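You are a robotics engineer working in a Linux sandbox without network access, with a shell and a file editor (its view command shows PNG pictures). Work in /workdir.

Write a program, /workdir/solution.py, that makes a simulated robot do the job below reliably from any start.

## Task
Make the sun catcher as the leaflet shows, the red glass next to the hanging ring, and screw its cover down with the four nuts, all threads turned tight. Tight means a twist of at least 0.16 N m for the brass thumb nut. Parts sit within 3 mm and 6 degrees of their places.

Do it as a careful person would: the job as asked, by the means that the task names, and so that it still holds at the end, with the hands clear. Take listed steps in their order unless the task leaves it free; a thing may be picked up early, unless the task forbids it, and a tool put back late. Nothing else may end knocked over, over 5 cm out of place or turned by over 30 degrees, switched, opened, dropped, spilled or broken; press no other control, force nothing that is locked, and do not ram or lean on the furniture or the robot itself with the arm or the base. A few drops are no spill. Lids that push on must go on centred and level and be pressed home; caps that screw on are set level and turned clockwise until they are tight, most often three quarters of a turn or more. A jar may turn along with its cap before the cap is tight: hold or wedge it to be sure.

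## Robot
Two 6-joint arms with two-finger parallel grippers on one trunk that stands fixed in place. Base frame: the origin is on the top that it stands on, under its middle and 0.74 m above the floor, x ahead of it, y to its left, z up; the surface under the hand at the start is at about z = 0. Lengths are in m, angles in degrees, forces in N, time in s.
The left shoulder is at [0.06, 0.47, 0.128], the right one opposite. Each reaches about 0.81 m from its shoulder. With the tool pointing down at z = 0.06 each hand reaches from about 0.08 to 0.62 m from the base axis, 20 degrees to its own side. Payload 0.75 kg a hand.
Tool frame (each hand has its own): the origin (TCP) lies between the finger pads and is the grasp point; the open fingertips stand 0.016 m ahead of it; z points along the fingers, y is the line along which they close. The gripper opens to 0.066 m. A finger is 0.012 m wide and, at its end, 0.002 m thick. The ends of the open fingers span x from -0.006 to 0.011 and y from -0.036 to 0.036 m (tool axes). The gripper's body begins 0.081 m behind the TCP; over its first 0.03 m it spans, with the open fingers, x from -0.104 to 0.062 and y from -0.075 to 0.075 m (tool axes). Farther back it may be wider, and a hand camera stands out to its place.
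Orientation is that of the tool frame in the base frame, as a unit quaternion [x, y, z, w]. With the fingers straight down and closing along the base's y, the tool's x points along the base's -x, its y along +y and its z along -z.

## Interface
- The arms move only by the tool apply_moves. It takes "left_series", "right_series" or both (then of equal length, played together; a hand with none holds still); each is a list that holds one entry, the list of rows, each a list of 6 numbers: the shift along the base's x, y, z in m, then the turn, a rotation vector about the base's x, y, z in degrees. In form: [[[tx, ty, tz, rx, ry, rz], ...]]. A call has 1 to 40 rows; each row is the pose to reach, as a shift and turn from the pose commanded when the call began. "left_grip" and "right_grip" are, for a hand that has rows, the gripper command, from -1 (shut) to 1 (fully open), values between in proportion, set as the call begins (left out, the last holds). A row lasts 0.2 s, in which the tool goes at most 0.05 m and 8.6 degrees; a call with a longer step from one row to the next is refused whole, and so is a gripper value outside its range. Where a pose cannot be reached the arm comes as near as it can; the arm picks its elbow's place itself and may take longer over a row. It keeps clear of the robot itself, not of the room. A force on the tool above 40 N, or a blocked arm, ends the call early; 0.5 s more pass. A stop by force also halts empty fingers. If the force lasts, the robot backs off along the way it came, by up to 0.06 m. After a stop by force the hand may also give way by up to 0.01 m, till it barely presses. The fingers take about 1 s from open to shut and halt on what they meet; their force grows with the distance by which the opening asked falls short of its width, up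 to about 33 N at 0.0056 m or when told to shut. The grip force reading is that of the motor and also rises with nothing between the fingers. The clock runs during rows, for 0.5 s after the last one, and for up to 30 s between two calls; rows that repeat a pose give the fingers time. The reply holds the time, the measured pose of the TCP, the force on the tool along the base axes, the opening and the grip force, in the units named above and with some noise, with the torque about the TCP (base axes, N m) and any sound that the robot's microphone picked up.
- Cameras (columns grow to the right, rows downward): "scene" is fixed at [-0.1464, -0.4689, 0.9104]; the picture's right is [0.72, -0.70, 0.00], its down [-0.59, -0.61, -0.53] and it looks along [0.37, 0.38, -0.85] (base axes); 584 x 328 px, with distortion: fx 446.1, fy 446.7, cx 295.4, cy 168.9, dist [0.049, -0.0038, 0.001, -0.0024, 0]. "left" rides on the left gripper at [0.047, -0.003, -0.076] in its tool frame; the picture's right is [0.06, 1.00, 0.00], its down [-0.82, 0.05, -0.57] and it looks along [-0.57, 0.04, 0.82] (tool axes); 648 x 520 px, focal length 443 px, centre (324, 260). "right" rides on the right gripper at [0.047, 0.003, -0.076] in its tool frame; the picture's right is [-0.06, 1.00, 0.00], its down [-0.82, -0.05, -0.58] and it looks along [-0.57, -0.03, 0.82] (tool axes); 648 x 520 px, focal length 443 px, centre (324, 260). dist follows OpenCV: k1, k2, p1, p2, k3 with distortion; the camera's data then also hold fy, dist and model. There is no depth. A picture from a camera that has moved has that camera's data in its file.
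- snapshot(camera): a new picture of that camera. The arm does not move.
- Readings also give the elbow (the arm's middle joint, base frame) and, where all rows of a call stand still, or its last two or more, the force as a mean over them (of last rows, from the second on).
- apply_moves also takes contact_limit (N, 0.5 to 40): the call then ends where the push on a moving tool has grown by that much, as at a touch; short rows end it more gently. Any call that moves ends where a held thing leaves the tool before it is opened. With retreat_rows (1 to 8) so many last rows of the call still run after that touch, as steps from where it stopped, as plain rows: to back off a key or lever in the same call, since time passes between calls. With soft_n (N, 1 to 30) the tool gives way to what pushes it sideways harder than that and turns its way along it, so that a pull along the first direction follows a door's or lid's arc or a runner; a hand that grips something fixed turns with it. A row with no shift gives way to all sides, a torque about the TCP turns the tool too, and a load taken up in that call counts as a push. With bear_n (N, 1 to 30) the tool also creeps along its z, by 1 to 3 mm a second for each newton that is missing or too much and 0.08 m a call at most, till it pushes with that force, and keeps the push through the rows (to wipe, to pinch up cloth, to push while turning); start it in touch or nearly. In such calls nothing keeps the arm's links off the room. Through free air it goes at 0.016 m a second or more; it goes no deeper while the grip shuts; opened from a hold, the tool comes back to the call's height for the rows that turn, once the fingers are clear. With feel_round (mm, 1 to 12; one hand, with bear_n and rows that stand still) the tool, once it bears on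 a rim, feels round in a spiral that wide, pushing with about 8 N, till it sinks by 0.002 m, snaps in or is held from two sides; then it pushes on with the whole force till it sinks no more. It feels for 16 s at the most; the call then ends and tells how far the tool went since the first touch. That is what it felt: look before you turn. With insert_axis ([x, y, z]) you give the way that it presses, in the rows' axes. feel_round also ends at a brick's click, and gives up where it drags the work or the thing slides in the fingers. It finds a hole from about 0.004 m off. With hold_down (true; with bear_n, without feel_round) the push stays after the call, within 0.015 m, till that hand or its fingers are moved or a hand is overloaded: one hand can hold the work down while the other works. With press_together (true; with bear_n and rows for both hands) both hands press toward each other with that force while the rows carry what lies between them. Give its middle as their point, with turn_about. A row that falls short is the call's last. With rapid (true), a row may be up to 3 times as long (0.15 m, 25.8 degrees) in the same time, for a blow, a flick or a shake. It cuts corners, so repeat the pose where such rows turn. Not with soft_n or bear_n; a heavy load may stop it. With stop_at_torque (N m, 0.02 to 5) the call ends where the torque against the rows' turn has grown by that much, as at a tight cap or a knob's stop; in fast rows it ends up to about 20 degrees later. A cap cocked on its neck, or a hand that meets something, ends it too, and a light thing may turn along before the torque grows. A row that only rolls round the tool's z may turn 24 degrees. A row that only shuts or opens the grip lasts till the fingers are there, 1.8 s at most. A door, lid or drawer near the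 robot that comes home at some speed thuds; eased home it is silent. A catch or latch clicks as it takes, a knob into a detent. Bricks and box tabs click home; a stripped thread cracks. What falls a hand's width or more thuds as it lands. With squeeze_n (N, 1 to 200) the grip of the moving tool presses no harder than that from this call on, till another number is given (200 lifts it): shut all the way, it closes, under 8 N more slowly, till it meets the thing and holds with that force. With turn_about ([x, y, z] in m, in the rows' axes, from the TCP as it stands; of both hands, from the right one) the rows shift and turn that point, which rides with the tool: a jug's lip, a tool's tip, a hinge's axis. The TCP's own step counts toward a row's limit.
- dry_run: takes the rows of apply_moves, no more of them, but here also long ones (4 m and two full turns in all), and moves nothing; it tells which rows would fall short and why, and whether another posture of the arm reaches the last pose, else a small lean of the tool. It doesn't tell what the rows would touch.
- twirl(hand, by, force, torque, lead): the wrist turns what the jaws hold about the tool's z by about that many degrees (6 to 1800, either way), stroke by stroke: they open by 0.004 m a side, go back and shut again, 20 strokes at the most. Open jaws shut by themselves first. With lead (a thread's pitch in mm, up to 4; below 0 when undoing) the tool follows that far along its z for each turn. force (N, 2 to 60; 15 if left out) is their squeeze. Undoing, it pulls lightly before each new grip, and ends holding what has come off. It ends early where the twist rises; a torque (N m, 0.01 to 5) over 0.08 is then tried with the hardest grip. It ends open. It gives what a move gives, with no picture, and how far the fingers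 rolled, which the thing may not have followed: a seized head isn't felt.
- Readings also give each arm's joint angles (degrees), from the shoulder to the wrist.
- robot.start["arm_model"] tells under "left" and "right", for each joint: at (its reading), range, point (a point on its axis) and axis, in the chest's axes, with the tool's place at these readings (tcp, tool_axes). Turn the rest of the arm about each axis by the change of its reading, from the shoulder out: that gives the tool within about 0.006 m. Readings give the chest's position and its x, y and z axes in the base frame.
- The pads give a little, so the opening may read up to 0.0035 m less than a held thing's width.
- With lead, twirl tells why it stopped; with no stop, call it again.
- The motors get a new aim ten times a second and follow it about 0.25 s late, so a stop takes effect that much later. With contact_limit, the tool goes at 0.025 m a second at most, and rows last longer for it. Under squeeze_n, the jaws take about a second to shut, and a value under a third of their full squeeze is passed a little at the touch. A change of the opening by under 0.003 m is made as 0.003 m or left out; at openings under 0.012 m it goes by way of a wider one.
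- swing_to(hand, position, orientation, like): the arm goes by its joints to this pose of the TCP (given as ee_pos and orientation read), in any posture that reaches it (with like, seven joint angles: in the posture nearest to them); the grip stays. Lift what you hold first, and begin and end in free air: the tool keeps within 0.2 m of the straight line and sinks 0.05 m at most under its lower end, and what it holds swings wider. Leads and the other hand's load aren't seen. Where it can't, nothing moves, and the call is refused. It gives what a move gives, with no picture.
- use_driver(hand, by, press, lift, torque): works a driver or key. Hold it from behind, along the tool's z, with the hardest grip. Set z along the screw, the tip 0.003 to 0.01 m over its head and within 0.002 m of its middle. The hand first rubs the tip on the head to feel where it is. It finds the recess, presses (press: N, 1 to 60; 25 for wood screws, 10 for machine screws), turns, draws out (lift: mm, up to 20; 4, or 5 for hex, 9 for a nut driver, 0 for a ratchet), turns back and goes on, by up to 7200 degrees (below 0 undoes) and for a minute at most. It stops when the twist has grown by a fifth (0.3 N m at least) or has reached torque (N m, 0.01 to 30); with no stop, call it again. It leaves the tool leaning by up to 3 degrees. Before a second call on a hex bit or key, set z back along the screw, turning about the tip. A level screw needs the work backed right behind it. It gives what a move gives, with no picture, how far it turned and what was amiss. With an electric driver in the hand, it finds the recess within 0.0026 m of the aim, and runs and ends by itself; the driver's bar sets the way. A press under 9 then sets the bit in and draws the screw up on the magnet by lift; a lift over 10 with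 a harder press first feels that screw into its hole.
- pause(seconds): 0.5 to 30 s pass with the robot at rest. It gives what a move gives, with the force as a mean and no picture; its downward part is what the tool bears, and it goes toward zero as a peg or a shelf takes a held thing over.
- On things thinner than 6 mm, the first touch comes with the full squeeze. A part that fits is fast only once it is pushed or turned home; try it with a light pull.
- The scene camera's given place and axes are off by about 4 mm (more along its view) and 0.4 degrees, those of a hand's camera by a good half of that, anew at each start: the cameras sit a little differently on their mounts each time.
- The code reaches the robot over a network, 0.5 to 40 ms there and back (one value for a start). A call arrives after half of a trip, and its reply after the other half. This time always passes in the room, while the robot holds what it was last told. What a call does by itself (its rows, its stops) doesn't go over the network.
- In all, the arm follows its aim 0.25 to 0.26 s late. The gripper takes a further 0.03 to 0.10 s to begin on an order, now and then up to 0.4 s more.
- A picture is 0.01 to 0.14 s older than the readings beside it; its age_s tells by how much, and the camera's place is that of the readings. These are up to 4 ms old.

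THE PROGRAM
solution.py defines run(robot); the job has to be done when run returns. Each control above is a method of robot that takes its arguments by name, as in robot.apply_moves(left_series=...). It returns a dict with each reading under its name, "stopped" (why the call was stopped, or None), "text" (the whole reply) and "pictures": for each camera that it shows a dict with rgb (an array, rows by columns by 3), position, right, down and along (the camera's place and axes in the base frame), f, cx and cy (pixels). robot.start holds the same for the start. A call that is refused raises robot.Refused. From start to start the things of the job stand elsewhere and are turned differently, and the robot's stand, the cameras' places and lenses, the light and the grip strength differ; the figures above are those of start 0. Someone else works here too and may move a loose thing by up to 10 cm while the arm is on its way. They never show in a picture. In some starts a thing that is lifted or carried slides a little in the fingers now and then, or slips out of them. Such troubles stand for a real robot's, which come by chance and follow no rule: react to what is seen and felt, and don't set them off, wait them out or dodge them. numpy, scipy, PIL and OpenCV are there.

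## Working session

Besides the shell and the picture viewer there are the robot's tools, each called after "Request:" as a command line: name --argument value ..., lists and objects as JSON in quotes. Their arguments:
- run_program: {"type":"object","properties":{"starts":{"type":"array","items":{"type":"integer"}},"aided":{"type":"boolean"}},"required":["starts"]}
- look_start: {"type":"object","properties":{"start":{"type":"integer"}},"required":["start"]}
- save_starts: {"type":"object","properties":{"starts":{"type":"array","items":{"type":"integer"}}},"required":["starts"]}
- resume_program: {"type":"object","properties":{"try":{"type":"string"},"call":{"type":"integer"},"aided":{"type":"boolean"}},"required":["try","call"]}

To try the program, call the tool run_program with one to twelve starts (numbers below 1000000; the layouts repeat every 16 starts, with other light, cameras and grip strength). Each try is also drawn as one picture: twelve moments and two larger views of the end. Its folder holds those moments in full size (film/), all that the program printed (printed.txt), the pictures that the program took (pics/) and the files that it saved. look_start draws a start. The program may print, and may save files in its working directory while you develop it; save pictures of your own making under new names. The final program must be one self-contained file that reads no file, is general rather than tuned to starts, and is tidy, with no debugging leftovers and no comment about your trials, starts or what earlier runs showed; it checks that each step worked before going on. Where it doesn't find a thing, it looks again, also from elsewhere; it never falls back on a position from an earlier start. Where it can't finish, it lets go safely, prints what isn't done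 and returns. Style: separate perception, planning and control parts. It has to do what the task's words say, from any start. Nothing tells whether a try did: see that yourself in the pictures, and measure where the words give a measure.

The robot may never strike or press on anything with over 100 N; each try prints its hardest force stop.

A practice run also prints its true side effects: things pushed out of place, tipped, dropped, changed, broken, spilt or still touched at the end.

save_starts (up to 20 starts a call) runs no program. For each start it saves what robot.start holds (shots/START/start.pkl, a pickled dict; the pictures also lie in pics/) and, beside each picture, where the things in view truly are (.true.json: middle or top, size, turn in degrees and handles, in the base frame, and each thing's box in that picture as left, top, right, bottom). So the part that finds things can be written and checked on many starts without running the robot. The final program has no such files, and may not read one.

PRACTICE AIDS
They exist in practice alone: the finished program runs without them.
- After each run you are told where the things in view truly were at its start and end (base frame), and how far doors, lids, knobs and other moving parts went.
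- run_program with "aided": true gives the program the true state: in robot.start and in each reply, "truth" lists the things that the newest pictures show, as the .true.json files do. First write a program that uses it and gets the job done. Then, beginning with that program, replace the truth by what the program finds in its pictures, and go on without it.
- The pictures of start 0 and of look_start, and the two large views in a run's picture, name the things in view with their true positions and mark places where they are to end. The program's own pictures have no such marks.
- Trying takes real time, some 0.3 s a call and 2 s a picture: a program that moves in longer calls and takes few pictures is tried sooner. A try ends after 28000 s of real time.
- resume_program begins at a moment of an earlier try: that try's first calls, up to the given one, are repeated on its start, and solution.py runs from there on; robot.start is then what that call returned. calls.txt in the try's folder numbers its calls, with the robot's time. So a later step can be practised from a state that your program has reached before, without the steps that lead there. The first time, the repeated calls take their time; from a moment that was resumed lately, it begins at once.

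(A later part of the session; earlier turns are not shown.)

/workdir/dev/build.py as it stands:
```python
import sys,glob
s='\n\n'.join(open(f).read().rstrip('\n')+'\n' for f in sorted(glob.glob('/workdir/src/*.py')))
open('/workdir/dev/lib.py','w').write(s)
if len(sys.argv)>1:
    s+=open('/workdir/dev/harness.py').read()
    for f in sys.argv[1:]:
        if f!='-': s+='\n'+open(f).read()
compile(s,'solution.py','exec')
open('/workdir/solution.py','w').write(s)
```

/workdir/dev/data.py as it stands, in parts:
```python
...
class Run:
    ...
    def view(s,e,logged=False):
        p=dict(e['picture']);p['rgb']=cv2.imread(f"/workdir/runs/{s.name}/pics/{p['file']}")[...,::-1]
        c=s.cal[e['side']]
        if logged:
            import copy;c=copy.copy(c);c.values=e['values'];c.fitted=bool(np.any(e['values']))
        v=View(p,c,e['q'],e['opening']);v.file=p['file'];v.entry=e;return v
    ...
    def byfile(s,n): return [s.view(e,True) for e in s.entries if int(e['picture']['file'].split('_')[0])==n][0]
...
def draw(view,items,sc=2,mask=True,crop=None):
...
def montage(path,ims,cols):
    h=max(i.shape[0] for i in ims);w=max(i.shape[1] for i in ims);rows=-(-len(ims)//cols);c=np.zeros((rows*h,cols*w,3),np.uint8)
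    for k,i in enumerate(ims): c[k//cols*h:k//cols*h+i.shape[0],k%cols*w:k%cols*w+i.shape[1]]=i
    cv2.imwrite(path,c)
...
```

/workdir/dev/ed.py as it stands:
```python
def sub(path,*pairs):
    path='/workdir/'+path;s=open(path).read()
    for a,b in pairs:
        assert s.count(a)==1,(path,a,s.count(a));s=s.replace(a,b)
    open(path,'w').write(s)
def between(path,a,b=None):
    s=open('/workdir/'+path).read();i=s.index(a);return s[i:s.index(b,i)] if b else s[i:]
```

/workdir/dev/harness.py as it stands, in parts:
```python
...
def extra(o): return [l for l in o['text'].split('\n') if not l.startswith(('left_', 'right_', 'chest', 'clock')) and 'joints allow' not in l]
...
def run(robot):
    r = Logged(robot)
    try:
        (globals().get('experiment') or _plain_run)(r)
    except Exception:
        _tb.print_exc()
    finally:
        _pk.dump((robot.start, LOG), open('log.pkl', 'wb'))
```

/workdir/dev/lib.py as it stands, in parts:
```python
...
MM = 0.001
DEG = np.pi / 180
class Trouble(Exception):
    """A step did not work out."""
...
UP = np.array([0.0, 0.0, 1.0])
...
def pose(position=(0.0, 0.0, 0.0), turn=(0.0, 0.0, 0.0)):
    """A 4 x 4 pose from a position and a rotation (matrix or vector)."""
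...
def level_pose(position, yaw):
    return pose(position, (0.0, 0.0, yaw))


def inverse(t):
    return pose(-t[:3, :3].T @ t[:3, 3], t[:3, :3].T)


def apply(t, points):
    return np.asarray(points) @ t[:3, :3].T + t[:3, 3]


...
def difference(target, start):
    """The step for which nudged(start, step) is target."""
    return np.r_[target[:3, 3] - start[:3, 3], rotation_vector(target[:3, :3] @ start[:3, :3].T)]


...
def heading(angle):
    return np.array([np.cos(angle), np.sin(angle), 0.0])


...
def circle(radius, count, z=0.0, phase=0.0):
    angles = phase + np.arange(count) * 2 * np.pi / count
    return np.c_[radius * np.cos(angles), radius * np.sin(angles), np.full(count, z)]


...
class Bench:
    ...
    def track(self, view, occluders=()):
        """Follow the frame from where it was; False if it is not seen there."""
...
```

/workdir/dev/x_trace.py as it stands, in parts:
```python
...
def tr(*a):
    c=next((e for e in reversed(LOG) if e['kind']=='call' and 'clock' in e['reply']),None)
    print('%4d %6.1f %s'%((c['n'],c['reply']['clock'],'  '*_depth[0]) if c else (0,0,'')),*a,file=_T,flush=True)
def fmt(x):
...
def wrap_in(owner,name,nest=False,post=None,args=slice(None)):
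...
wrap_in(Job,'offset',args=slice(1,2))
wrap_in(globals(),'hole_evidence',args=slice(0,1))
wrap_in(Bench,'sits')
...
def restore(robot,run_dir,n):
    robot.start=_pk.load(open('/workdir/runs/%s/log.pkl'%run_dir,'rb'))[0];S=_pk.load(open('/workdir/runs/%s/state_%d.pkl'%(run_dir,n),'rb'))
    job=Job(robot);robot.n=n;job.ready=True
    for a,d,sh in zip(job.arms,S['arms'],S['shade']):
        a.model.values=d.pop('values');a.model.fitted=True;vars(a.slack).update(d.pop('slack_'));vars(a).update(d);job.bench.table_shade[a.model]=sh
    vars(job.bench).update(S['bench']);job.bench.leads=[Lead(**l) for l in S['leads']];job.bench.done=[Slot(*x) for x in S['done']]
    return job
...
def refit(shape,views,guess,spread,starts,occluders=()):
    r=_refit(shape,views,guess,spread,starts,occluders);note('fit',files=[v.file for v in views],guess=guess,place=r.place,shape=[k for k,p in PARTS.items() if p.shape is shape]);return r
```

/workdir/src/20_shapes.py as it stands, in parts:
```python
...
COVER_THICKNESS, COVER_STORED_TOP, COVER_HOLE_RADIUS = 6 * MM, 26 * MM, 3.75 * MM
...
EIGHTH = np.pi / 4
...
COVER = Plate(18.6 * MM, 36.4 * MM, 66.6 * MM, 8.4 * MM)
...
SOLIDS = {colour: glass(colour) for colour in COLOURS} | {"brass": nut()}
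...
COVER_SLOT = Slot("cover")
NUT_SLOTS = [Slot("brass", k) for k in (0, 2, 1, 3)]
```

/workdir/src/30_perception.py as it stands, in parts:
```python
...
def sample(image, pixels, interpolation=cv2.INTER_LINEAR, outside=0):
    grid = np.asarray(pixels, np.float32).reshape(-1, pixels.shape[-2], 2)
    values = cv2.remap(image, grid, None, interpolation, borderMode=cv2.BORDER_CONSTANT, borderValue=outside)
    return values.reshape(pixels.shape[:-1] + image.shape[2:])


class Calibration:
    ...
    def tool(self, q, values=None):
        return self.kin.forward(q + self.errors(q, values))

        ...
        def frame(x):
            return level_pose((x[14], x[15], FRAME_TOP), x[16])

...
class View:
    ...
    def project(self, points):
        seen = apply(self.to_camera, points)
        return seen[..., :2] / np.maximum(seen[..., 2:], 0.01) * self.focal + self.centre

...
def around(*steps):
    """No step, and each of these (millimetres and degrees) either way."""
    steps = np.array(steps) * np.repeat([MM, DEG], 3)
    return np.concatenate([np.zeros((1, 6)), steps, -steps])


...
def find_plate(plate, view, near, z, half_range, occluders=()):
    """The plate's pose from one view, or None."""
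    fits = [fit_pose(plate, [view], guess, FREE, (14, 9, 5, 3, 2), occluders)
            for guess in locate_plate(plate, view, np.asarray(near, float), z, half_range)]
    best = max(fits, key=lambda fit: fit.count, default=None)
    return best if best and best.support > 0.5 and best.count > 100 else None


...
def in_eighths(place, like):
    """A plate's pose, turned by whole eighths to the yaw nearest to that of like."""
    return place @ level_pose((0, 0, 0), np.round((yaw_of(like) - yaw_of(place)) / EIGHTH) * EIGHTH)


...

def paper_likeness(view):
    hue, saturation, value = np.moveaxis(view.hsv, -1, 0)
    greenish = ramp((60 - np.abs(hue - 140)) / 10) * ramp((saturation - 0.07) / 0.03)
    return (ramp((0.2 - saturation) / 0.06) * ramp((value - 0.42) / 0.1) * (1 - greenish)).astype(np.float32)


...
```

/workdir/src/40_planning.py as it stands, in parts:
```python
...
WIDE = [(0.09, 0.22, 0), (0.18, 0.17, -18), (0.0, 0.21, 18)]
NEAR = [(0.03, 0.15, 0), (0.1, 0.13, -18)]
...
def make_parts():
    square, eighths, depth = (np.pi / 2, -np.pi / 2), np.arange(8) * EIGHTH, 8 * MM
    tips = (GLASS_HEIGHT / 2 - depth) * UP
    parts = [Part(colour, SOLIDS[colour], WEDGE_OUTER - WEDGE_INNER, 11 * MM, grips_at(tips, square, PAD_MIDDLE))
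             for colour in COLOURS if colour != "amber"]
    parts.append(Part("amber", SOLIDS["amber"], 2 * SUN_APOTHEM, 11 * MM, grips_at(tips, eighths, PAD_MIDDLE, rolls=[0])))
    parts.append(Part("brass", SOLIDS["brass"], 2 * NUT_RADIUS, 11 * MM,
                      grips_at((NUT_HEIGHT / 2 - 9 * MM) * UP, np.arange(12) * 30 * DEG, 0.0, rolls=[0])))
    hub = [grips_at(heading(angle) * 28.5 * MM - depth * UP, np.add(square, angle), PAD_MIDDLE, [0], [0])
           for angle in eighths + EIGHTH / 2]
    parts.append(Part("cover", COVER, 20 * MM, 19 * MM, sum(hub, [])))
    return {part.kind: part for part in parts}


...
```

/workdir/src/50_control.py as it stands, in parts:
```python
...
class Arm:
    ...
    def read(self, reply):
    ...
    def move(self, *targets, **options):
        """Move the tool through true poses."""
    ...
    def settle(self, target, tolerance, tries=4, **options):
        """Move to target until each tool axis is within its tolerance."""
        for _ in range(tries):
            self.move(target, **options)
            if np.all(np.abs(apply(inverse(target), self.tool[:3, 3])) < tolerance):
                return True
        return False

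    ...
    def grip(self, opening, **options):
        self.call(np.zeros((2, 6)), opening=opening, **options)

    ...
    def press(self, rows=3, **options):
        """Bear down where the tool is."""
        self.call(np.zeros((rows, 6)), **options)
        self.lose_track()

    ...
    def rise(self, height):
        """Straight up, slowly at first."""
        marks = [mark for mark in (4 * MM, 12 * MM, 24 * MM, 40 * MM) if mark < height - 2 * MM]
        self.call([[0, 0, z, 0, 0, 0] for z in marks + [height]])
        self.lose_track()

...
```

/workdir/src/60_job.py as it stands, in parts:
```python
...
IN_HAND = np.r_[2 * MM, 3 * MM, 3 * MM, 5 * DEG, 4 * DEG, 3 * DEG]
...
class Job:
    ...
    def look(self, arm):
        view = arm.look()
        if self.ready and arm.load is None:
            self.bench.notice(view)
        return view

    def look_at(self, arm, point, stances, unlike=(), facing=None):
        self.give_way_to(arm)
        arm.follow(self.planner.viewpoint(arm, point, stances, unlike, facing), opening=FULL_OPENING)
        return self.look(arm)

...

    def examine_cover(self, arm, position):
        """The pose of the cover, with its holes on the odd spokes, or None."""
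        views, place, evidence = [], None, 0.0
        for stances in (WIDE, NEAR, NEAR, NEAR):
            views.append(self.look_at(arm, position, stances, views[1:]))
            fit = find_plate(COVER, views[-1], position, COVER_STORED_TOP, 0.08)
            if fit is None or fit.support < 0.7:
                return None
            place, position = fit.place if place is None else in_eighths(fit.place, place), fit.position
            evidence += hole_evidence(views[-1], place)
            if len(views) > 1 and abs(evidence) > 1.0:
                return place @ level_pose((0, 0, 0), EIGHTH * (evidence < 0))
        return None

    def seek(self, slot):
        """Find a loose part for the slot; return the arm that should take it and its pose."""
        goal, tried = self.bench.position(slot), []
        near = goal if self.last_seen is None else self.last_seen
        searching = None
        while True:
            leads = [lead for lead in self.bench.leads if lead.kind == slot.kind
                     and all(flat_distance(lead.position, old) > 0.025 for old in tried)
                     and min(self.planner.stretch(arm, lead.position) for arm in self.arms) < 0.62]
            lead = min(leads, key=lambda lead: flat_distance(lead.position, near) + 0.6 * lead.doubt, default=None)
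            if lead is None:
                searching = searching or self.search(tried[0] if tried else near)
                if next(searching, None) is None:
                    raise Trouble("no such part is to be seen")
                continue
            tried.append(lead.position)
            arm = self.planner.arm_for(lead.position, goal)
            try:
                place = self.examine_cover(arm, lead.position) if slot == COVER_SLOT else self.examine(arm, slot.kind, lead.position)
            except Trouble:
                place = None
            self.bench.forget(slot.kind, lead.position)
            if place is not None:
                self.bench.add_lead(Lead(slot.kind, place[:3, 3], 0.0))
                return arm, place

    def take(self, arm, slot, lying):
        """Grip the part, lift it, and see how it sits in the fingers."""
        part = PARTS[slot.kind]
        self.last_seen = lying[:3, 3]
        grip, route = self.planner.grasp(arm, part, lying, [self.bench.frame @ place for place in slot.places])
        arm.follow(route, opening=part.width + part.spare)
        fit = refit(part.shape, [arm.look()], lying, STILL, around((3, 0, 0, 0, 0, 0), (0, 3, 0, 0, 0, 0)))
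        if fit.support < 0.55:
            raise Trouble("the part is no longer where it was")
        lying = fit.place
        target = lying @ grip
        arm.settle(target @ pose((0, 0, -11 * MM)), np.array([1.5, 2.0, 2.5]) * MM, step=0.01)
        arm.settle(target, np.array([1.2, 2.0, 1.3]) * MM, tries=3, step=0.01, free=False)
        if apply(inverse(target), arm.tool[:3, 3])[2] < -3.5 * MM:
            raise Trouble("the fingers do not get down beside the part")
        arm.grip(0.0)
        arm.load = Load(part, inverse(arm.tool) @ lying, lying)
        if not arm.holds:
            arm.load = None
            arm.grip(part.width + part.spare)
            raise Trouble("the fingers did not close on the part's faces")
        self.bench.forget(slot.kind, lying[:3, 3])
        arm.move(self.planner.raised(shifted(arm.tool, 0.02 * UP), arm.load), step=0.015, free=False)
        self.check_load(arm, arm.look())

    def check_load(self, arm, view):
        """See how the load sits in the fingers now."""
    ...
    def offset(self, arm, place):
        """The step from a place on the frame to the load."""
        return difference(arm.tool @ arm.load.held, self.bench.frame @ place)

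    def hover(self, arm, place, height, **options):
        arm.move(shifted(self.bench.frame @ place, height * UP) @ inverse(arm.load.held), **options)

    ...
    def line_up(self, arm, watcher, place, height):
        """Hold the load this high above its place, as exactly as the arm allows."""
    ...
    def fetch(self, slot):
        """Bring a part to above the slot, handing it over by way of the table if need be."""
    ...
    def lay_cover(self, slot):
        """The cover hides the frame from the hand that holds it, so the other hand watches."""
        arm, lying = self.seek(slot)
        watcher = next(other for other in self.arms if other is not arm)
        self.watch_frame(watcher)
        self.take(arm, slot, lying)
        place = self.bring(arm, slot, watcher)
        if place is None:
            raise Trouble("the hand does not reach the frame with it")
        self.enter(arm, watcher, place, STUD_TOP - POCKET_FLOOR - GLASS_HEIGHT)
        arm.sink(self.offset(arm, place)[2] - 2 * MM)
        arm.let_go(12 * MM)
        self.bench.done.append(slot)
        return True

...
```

View /workdir/dev/a.png

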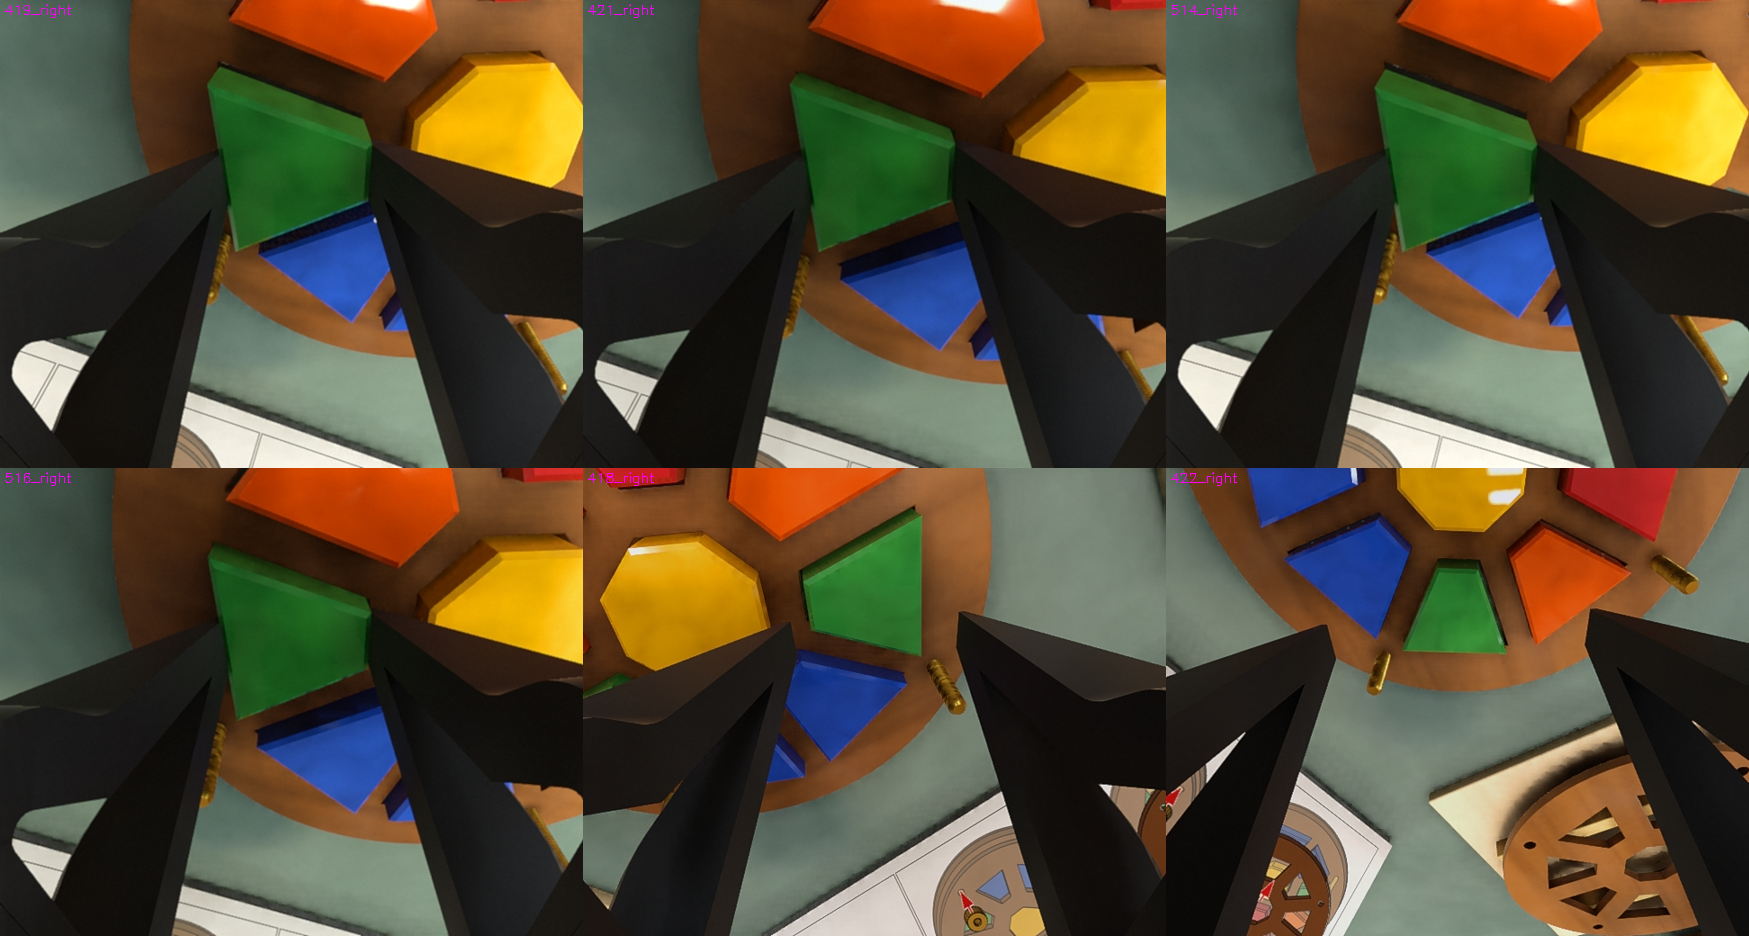

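```bash
cd /workdir/dev; sed -i "s/_pk.dump((robot.start, LOG)/_pk.dump((r.start, LOG)/" harness.py; python - <<'E'
import pickle
st=pickle.load(open('../runs/012_start3/log.pkl','rb'))[0];_,L=pickle.load(open('../runs/013_start3/log.pkl','rb'));pickle.dump((st,L),open('../runs/013_start3/log.pkl','wb'))
from data import *
r=Run('013_start3');F={e['files'][0]:e for e in r.log if e['kind']=='fit'}
ims=[]
for n in(439,447,459,476,480,482):
    v=r.byfile(n);ims.append(draw(v,[(COVER,F[v.file]['place'])] if v.file in F else [],.9,False))
montage('a.png',ims,3)
for e in r.log:
    if e['kind']=='call' and 400<=e['n']<=413 and e['name']=='apply_moves': print(e['n'],e['reply']['left_ee_pos'],e['reply']['left_wrist_force'],e['reply']['left_grip_width'],e['reply']['stopped'])
E
```

```text
400 [0.3248, 0.2859, 0.0466] [0.8, -0.4, 2.0] 0.0391 None
401 [0.3248, 0.2855, 0.0372] [-0.7, -0.1, 12.1] 0.0391 None
402 [0.3248, 0.2855, 0.0372] [0.7, -2.9, 12.4] 0.0391 None
403 [0.3248, 0.2855, 0.0372] [0.7, -2.4, 11.2] 0.0391 None
404 [0.3286, 0.2926, 0.037] [0.4, 2.7, 11.4] 0.0167 None
405 [0.3264, 0.2923, 0.0656] [0.6, -0.5, -6.6] 0.0166 None
408 [0.3267, 0.2923, 0.0661] [0.7, -0.7, -4.5] 0.0166 None
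410 [0.3268, 0.2921, 0.0671] [1.1, -2.5, -4.4] 0.0166 None
411 [0.3285, 0.2925, 0.0428] [0.3, -0.8, 2.5] 0.0166 None
412 [0.3289, 0.2923, 0.0372] [0.2, -0.3, 3.5] 0.0166 None
413 [0.3298, 0.2918, 0.0372] [3.5, -1.4, 3.2] 0.0355 None
```

View /workdir/dev/a.png

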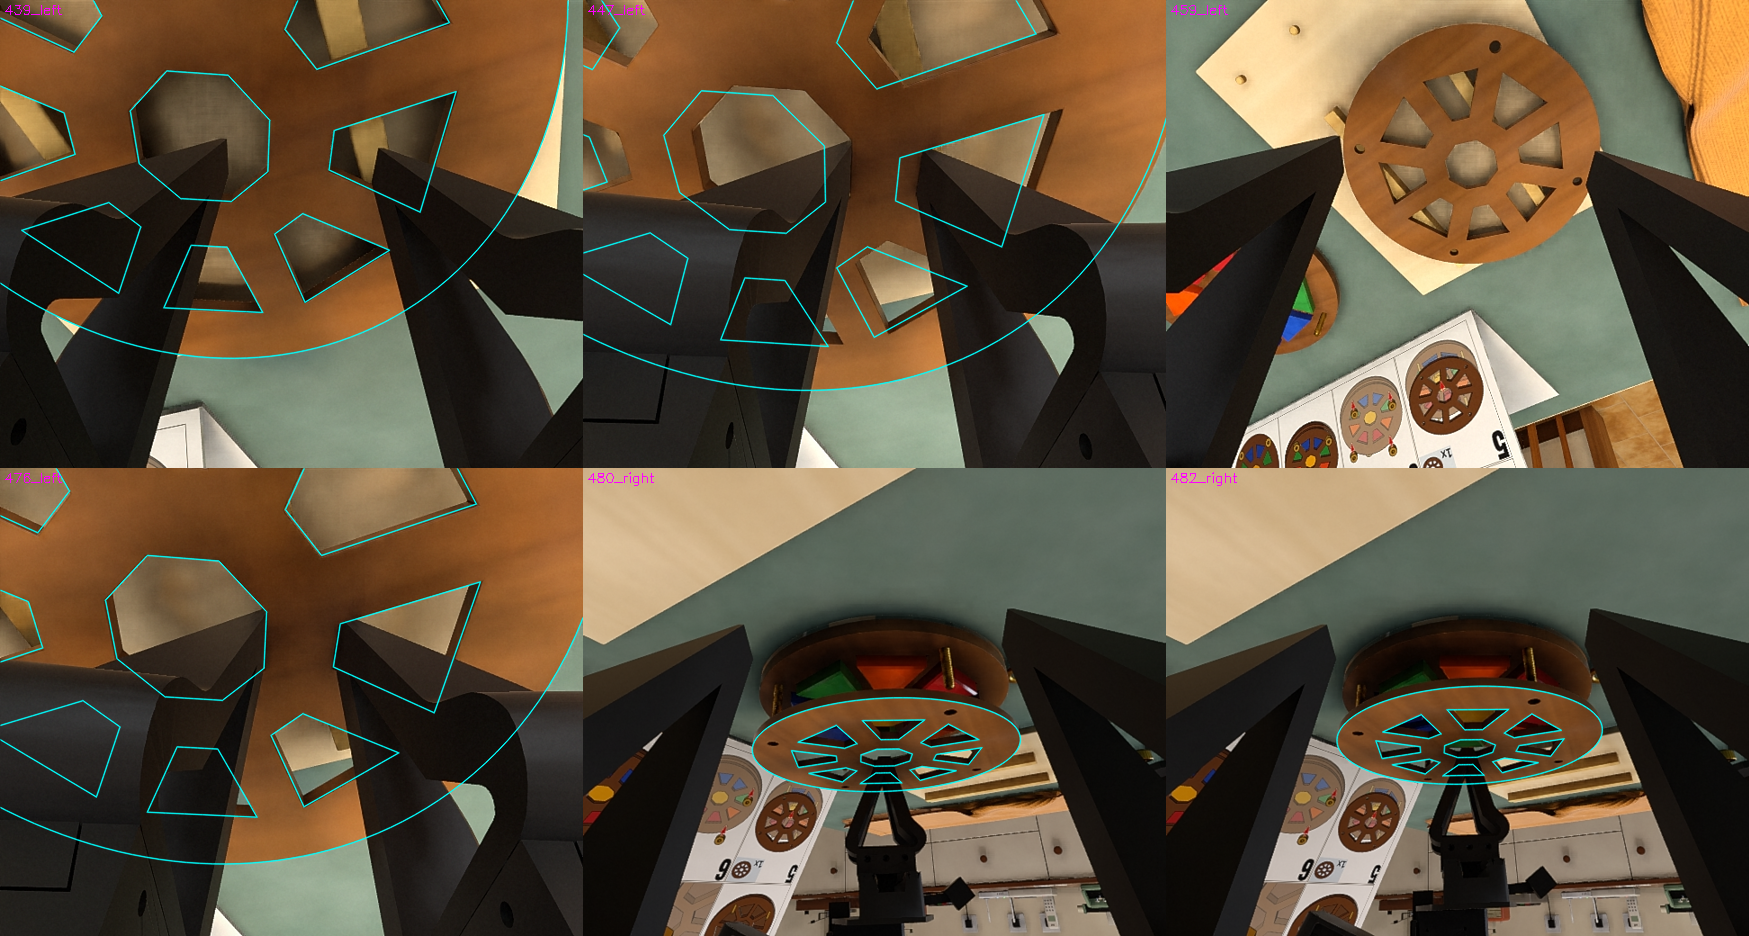

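```bash
cd /workdir && python - <<'E'
import sys;sys.path.insert(0,'dev')
from ed import *
sub('src/30_perception.py',('''def paper_likeness''','''def rail_evidence(view, cover):
    """How much more the rails under the cover seem to run along its x axis than along its y axis."""
    evidence = np.zeros(8)
    for k in range(8):
        spots = heading((k + 0.5) * EIGHTH) * 50 * MM + circle(4 * MM, 8, -COVER_THICKNESS)
        pixels = view.project(apply(cover, spots))[None]
        colour = sample(view.hsv, pixels)[0]
        evidence[k] = np.nan if sample(view.fingers, pixels, cv2.INTER_NEAREST, 1).any() else np.mean(colour[:, 1] * colour[:, 2])
    across, along = evidence[[1, 2, 5, 6]], evidence[[0, 3, 4, 7]]
    return 0.0 if np.isnan(across).all() or np.isnan(along).all() else np.nanmean(across) - np.nanmean(along)


def paper_likeness'''))
sub('src/40_planning.py',('''heading(angle) * 28.5 * MM - depth * UP''','''heading(angle) * 27.5 * MM - 9 * MM * UP'''),
('for angle in eighths + EIGHTH / 2]','for angle in eighths[[0, 3, 4, 7]] + EIGHTH / 2]'),
('COVER, 20 * MM, 19 * MM','COVER, 18 * MM, 16 * MM'))
J='src/60_job.py'
sub(J,(between(J,'    def examine_cover','    def seek'),'''    def examine_cover(self, arm, position):
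        """The pose of the cover, with its holes on the odd spokes and its x axis between the rails; or None."""
        views, places = [], []
        for stances in (WIDE, NEAR, NEAR, NEAR):
            views.append(self.look_at(arm, position, stances, views[1:]))
            fit = find_plate(COVER, views[-1], position, COVER_STORED_TOP, 0.08)
            if fit is None or fit.support < 0.7:
                return None
            places.append(in_eighths(fit.place, places[0]) if places else fit.place)
            position = fit.position
            holes = sum(map(hole_evidence, views, places))
            if len(views) > 1 and abs(holes) > 1.0:
                places = [place @ level_pose((0, 0, 0), EIGHTH * (holes < 0)) for place in places]
                return places[-1] @ level_pose((0, 0, 0), 2 * EIGHTH * (sum(map(rail_evidence, views, places)) < 0))
        return None

'''),
(between(J,'        arm.settle(target @ pose((0, 0, -11','        arm.grip(0.0)'),'''        arm.settle(target @ pose((0, 0, -12 * MM)), np.array([1.5, 2.0, 2.5]) * MM, step=0.01)
        arm.settle(target, np.array([1.2, 2.0, 1.3]) * MM, tries=2, step=0.006, free=False)
        short = -apply(inverse(target), arm.tool[:3, 3])[2]
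        if short > 4.5 * MM:
            raise Trouble("the fingers do not get down beside the part")
        if short > 1.5 * MM:
            arm.move(target @ pose((0, 0, -short - 0.5 * MM)), free=False)
'''),
('''        self.check_load(arm, arm.look())
''','''        if slot != COVER_SLOT:
            self.check_load(arm, arm.look())
'''),
('self.offset(arm, place)[2] - 2 * MM)','self.offset(arm, place)[2] - 3 * MM)'))
sub('dev/x_trace.py',("wrap_in(globals(),'hole_evidence',args=slice(0,1))","[wrap_in(globals(),n,args=slice(0,1),post=lambda r,*a:'%.2f'%r) for n in('hole_evidence','rail_evidence')]"))
E
cat > dev/x_res.py <<'E'
def experiment(robot):
    job=restore(robot,'013_start3',444)
    slot=NUT_SLOTS[2]
    arm,place=job.fetch(slot)
    def show(tag,r):
        tr(tag,extra(r),'open %.1f'%(arm.opening*1e3),'off',fmt(difference(arm.tool@H,job.bench.frame@place)),'q6 %.0f'%(arm.q[5]/DEG),arm.force,arm.torque)
    job.line_up(arm,arm,place,16*MM);H=arm.load.held;tr('held',fmt(difference(H,np.eye(4))))
    job.hover(arm,place,9*MM,step=.004,free=False);show('down',arm.reply);arm.look()
    arm.press(bear_n=5,feel_round=3);show('felt',arm.reply);arm.look()
    for i in range(4):
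        r=arm.read(robot.twirl(hand=arm.side,by=360,force=20,torque=.22,lead=2));show('twirl',r);v=arm.look()
        f=refit(SOLIDS['brass'],[v],arm.tool@H,IN_HAND,around((3,0,0,0,0,0),(0,3,0,0,0,0),(0,0,3,0,0,0)));job.bench.track(v);tr('  nut',fmt((inverse(job.bench.frame@place)@f.place)[:3,3]))
    arm.load=None;arm.rise(.05);arm.look()
E
python dev/build.py dev/x_trace.py dev/x_res.py; tail -8 runs/013_start3/calls.txt
```

```text
442 607.6 s apply_moves
443 608.7 s apply_moves
444 610.2 s apply_moves
445 610.2 s dry_run
446 613.0 s apply_moves
447 613.0 s dry_run
448 613.8 s swing_to
449 617.3 s apply_moves
```

Request:
resume_program --try "013_start3" --call 444

```text
start 3: the program ran to its end; ended at 633 s after 18 calls; force stops 0; side effects: sunc nut1 is still touched; picture: runs/014_start3/film.png
truly, at the start (base frame, m): round pocket frame middle [0.296, 0.014, 0.02], turned 75.0 degrees; amber glass sun middle [0.287, -0.37, 0.014], turned -134.0 degrees; orange glass wedge middle [0.426, -0.273, 0.013], turned 9.0 degrees; red glass wedge middle [0.395, -0.368, 0.013], turned 158.0 degrees; red glass wedge middle [-0.001, -0.159, 0.009], turned 107.0 degrees; orange glass wedge middle [0.369, -0.25, 0.017], turned -2.0 degrees; green glass wedge middle [0.101, -0.17, 0.009], turned 150.0 degrees; blue glass wedge middle [0.307, -0.237, 0.017], turned 13.0 degrees; blue glass wedge middle [0.158, -0.342, 0.017], turned -152.0 degrees; green glass wedge middle [0.424, -0.171, 0.013], turned -104.0 degrees; fretted cover middle [0.313, 0.26, 0.023], turned -90.0 degrees; brass thumb nut middle [0.125, 0.31, 0.007], turned 103.0 degrees; brass thumb nut middle [0.031, 0.214, 0.007], turned -59.0 degrees; brass thumb nut middle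 [0.025, 0.167, 0.007], turned 148.0 degrees; sun catcher leaflet middle [0.565, -0.025, 0.133], turned -88.0 degrees; slab glass board middle [0.285, -0.25, 0.004], turned -90.0 degrees
truly, at the end (base frame, m): round pocket frame middle [0.295, 0.015, 0.02], turned 79.0 degrees; amber glass sun middle [0.305, 0.013, 0.012], turned -78.0 degrees; red glass wedge middle [0.256, 0.003, 0.012], turned -168.0 degrees; orange glass wedge middle [0.278, -0.03, 0.012], turned -123.0 degrees; blue glass wedge middle [0.356, 0.024, 0.012], turned 12.0 degrees; blue glass wedge middle [0.349, -0.015, 0.012], turned -33.0 degrees; green glass wedge middle [0.316, -0.037, 0.012], turned -78.0 degrees; fretted cover middle [0.305, 0.014, 0.024], turned -101.0 degrees; brass thumb nut middle [0.126, 0.31, 0.055], turned 102.0 degrees; brass thumb nut middle [0.031, 0.214, 0.007], turned -59.0 degrees; brass thumb nut middle [0.025, 0.167, 0.007], turned 148.0 degrees; fretwork board middle [0.285, 0.26, 0.01], turned -90.0 degrees; slab glass board middle [0.285, -0.25, 0.004], turned -90.0 degrees; orange t-shirt middle [0.395, 0.494, 0.006], its own corners (two of the hem, then the upper outer ends) [[0.623, 0.417, 0.002], [0.621, 0.421, 0.016], [0.294, 0.498, 0.009], [0.283, 0.516, 0.008]], the middle of its top edge [0.191, 0.578, 0.009], 47% lying open; sun catcher leaflet middle [0.565, -0.025, 0.133], turned -88.0 degrees
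Traceback (most recent call last):
  File "solution.py", line 1891, in run
    (globals().get('experiment') or _plain_run)(r)
    ~~~~~~~~~~~~~~~~~~~~~~~~~~~~~~~~~~~~~~~~~~~^^^
  File "solution.py", line 1987, in experiment
    arm,place=job.fetch(slot)
              ~~~~~~~~~^^^^^^
  File "solution.py", line 1778, in fetch
    self.set_down(arm, self.bench.position(slot))
    ~~~~~~~~~~~~~^^^^^^^^^^^^^^^^^^^^^^^^^^^^^^^^
  File "solution.py", line 1926, in g
    try: r=f(*a,**k)
           ~^^^^^^^^
  File "solution.py", line 1696, in set_down
    raise Trouble("there is no bare place to put the part down")
<run_path>.Trouble: there is no bare place to put the part down
```

```bash
cd /workdir; cut -c1-420 runs/014_start3/trace.txt
```

```text
   0    0.0  seek brass1
   0    0.0  examine L brass (124 313 12)
 452  623.6      find_solid #494 #497 -> fit([125 313 8 y-6 t4] s0.81 v1.00 n135) 
 452  623.6    = [125 313 8 y-6 t4] 
 452  623.6  = L [125 313 8 y-6 t4] 
 452  623.6  take L brass1 [125 313 8 y-6 t4]
 452  623.6    grasp L -> lean 10 room 32 stretch 172 stops 2 
 455  627.1    refit #500 -> <0.5 0.1 -1.0|0.8 3.1 -0.0> s0.92 v1.00 
 457  628.1    settle L -> True [0.8 0.7 0.2] 
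 459  629.9    settle L -> True [-1.1  0.6 -0.2] 
 460  631.1    grip L 0.000 -> 21.4 
 461  632.8    refit #506 -> <0.3 0.2 0.6|-2.0 0.2 1.6> s0.73 v0.78 
 461  632.8  bring L brass1 L
 461  632.8  set_down L (349 -57 33)
 461  632.8  !! set_down there is no bare place to put the part down
```

```bash
cd /workdir && ls && wc -l src/*.py && ls dev
```

```text
dev
pics
runs
shots
solution.py
src
start0
   23 src/00_head.py
  164 src/10_geometry.py
  203 src/20_shapes.py
  444 src/30_perception.py
  118 src/35_bench.py
  262 src/40_planning.py
  228 src/50_control.py
  397 src/60_job.py
 1839 total
a.png
an1.py
an2.py
an3.py
an4.py
an5.py
an6.py
b.png
base0.py
bev0.py
build.py
c.png
cal0.pkl
cal0.py
cal1.py
cal2.pkl
cal2.py
cal3.py
col0.py
cover.pkl
cover.png
d.png
data.py
ed.py
fing0.py
fing1.py
fing2.py
frameL.pkl
frameL.png
frameR.pkl
frameR.png
geo0.py
grid.py
harness.py
ih0.py
ih1.py
kin0.py
lib.py
m0.png
m1.png
m2.png
m3.png
meas0.py
meas1.py
mont.py
plot.py
proto.py
reach0.py
sl0.py
sol0.py
tab0.py
tab1.py
tab2.py
x_data.py
x_ins.py
x_res.py
x_trace.py
```

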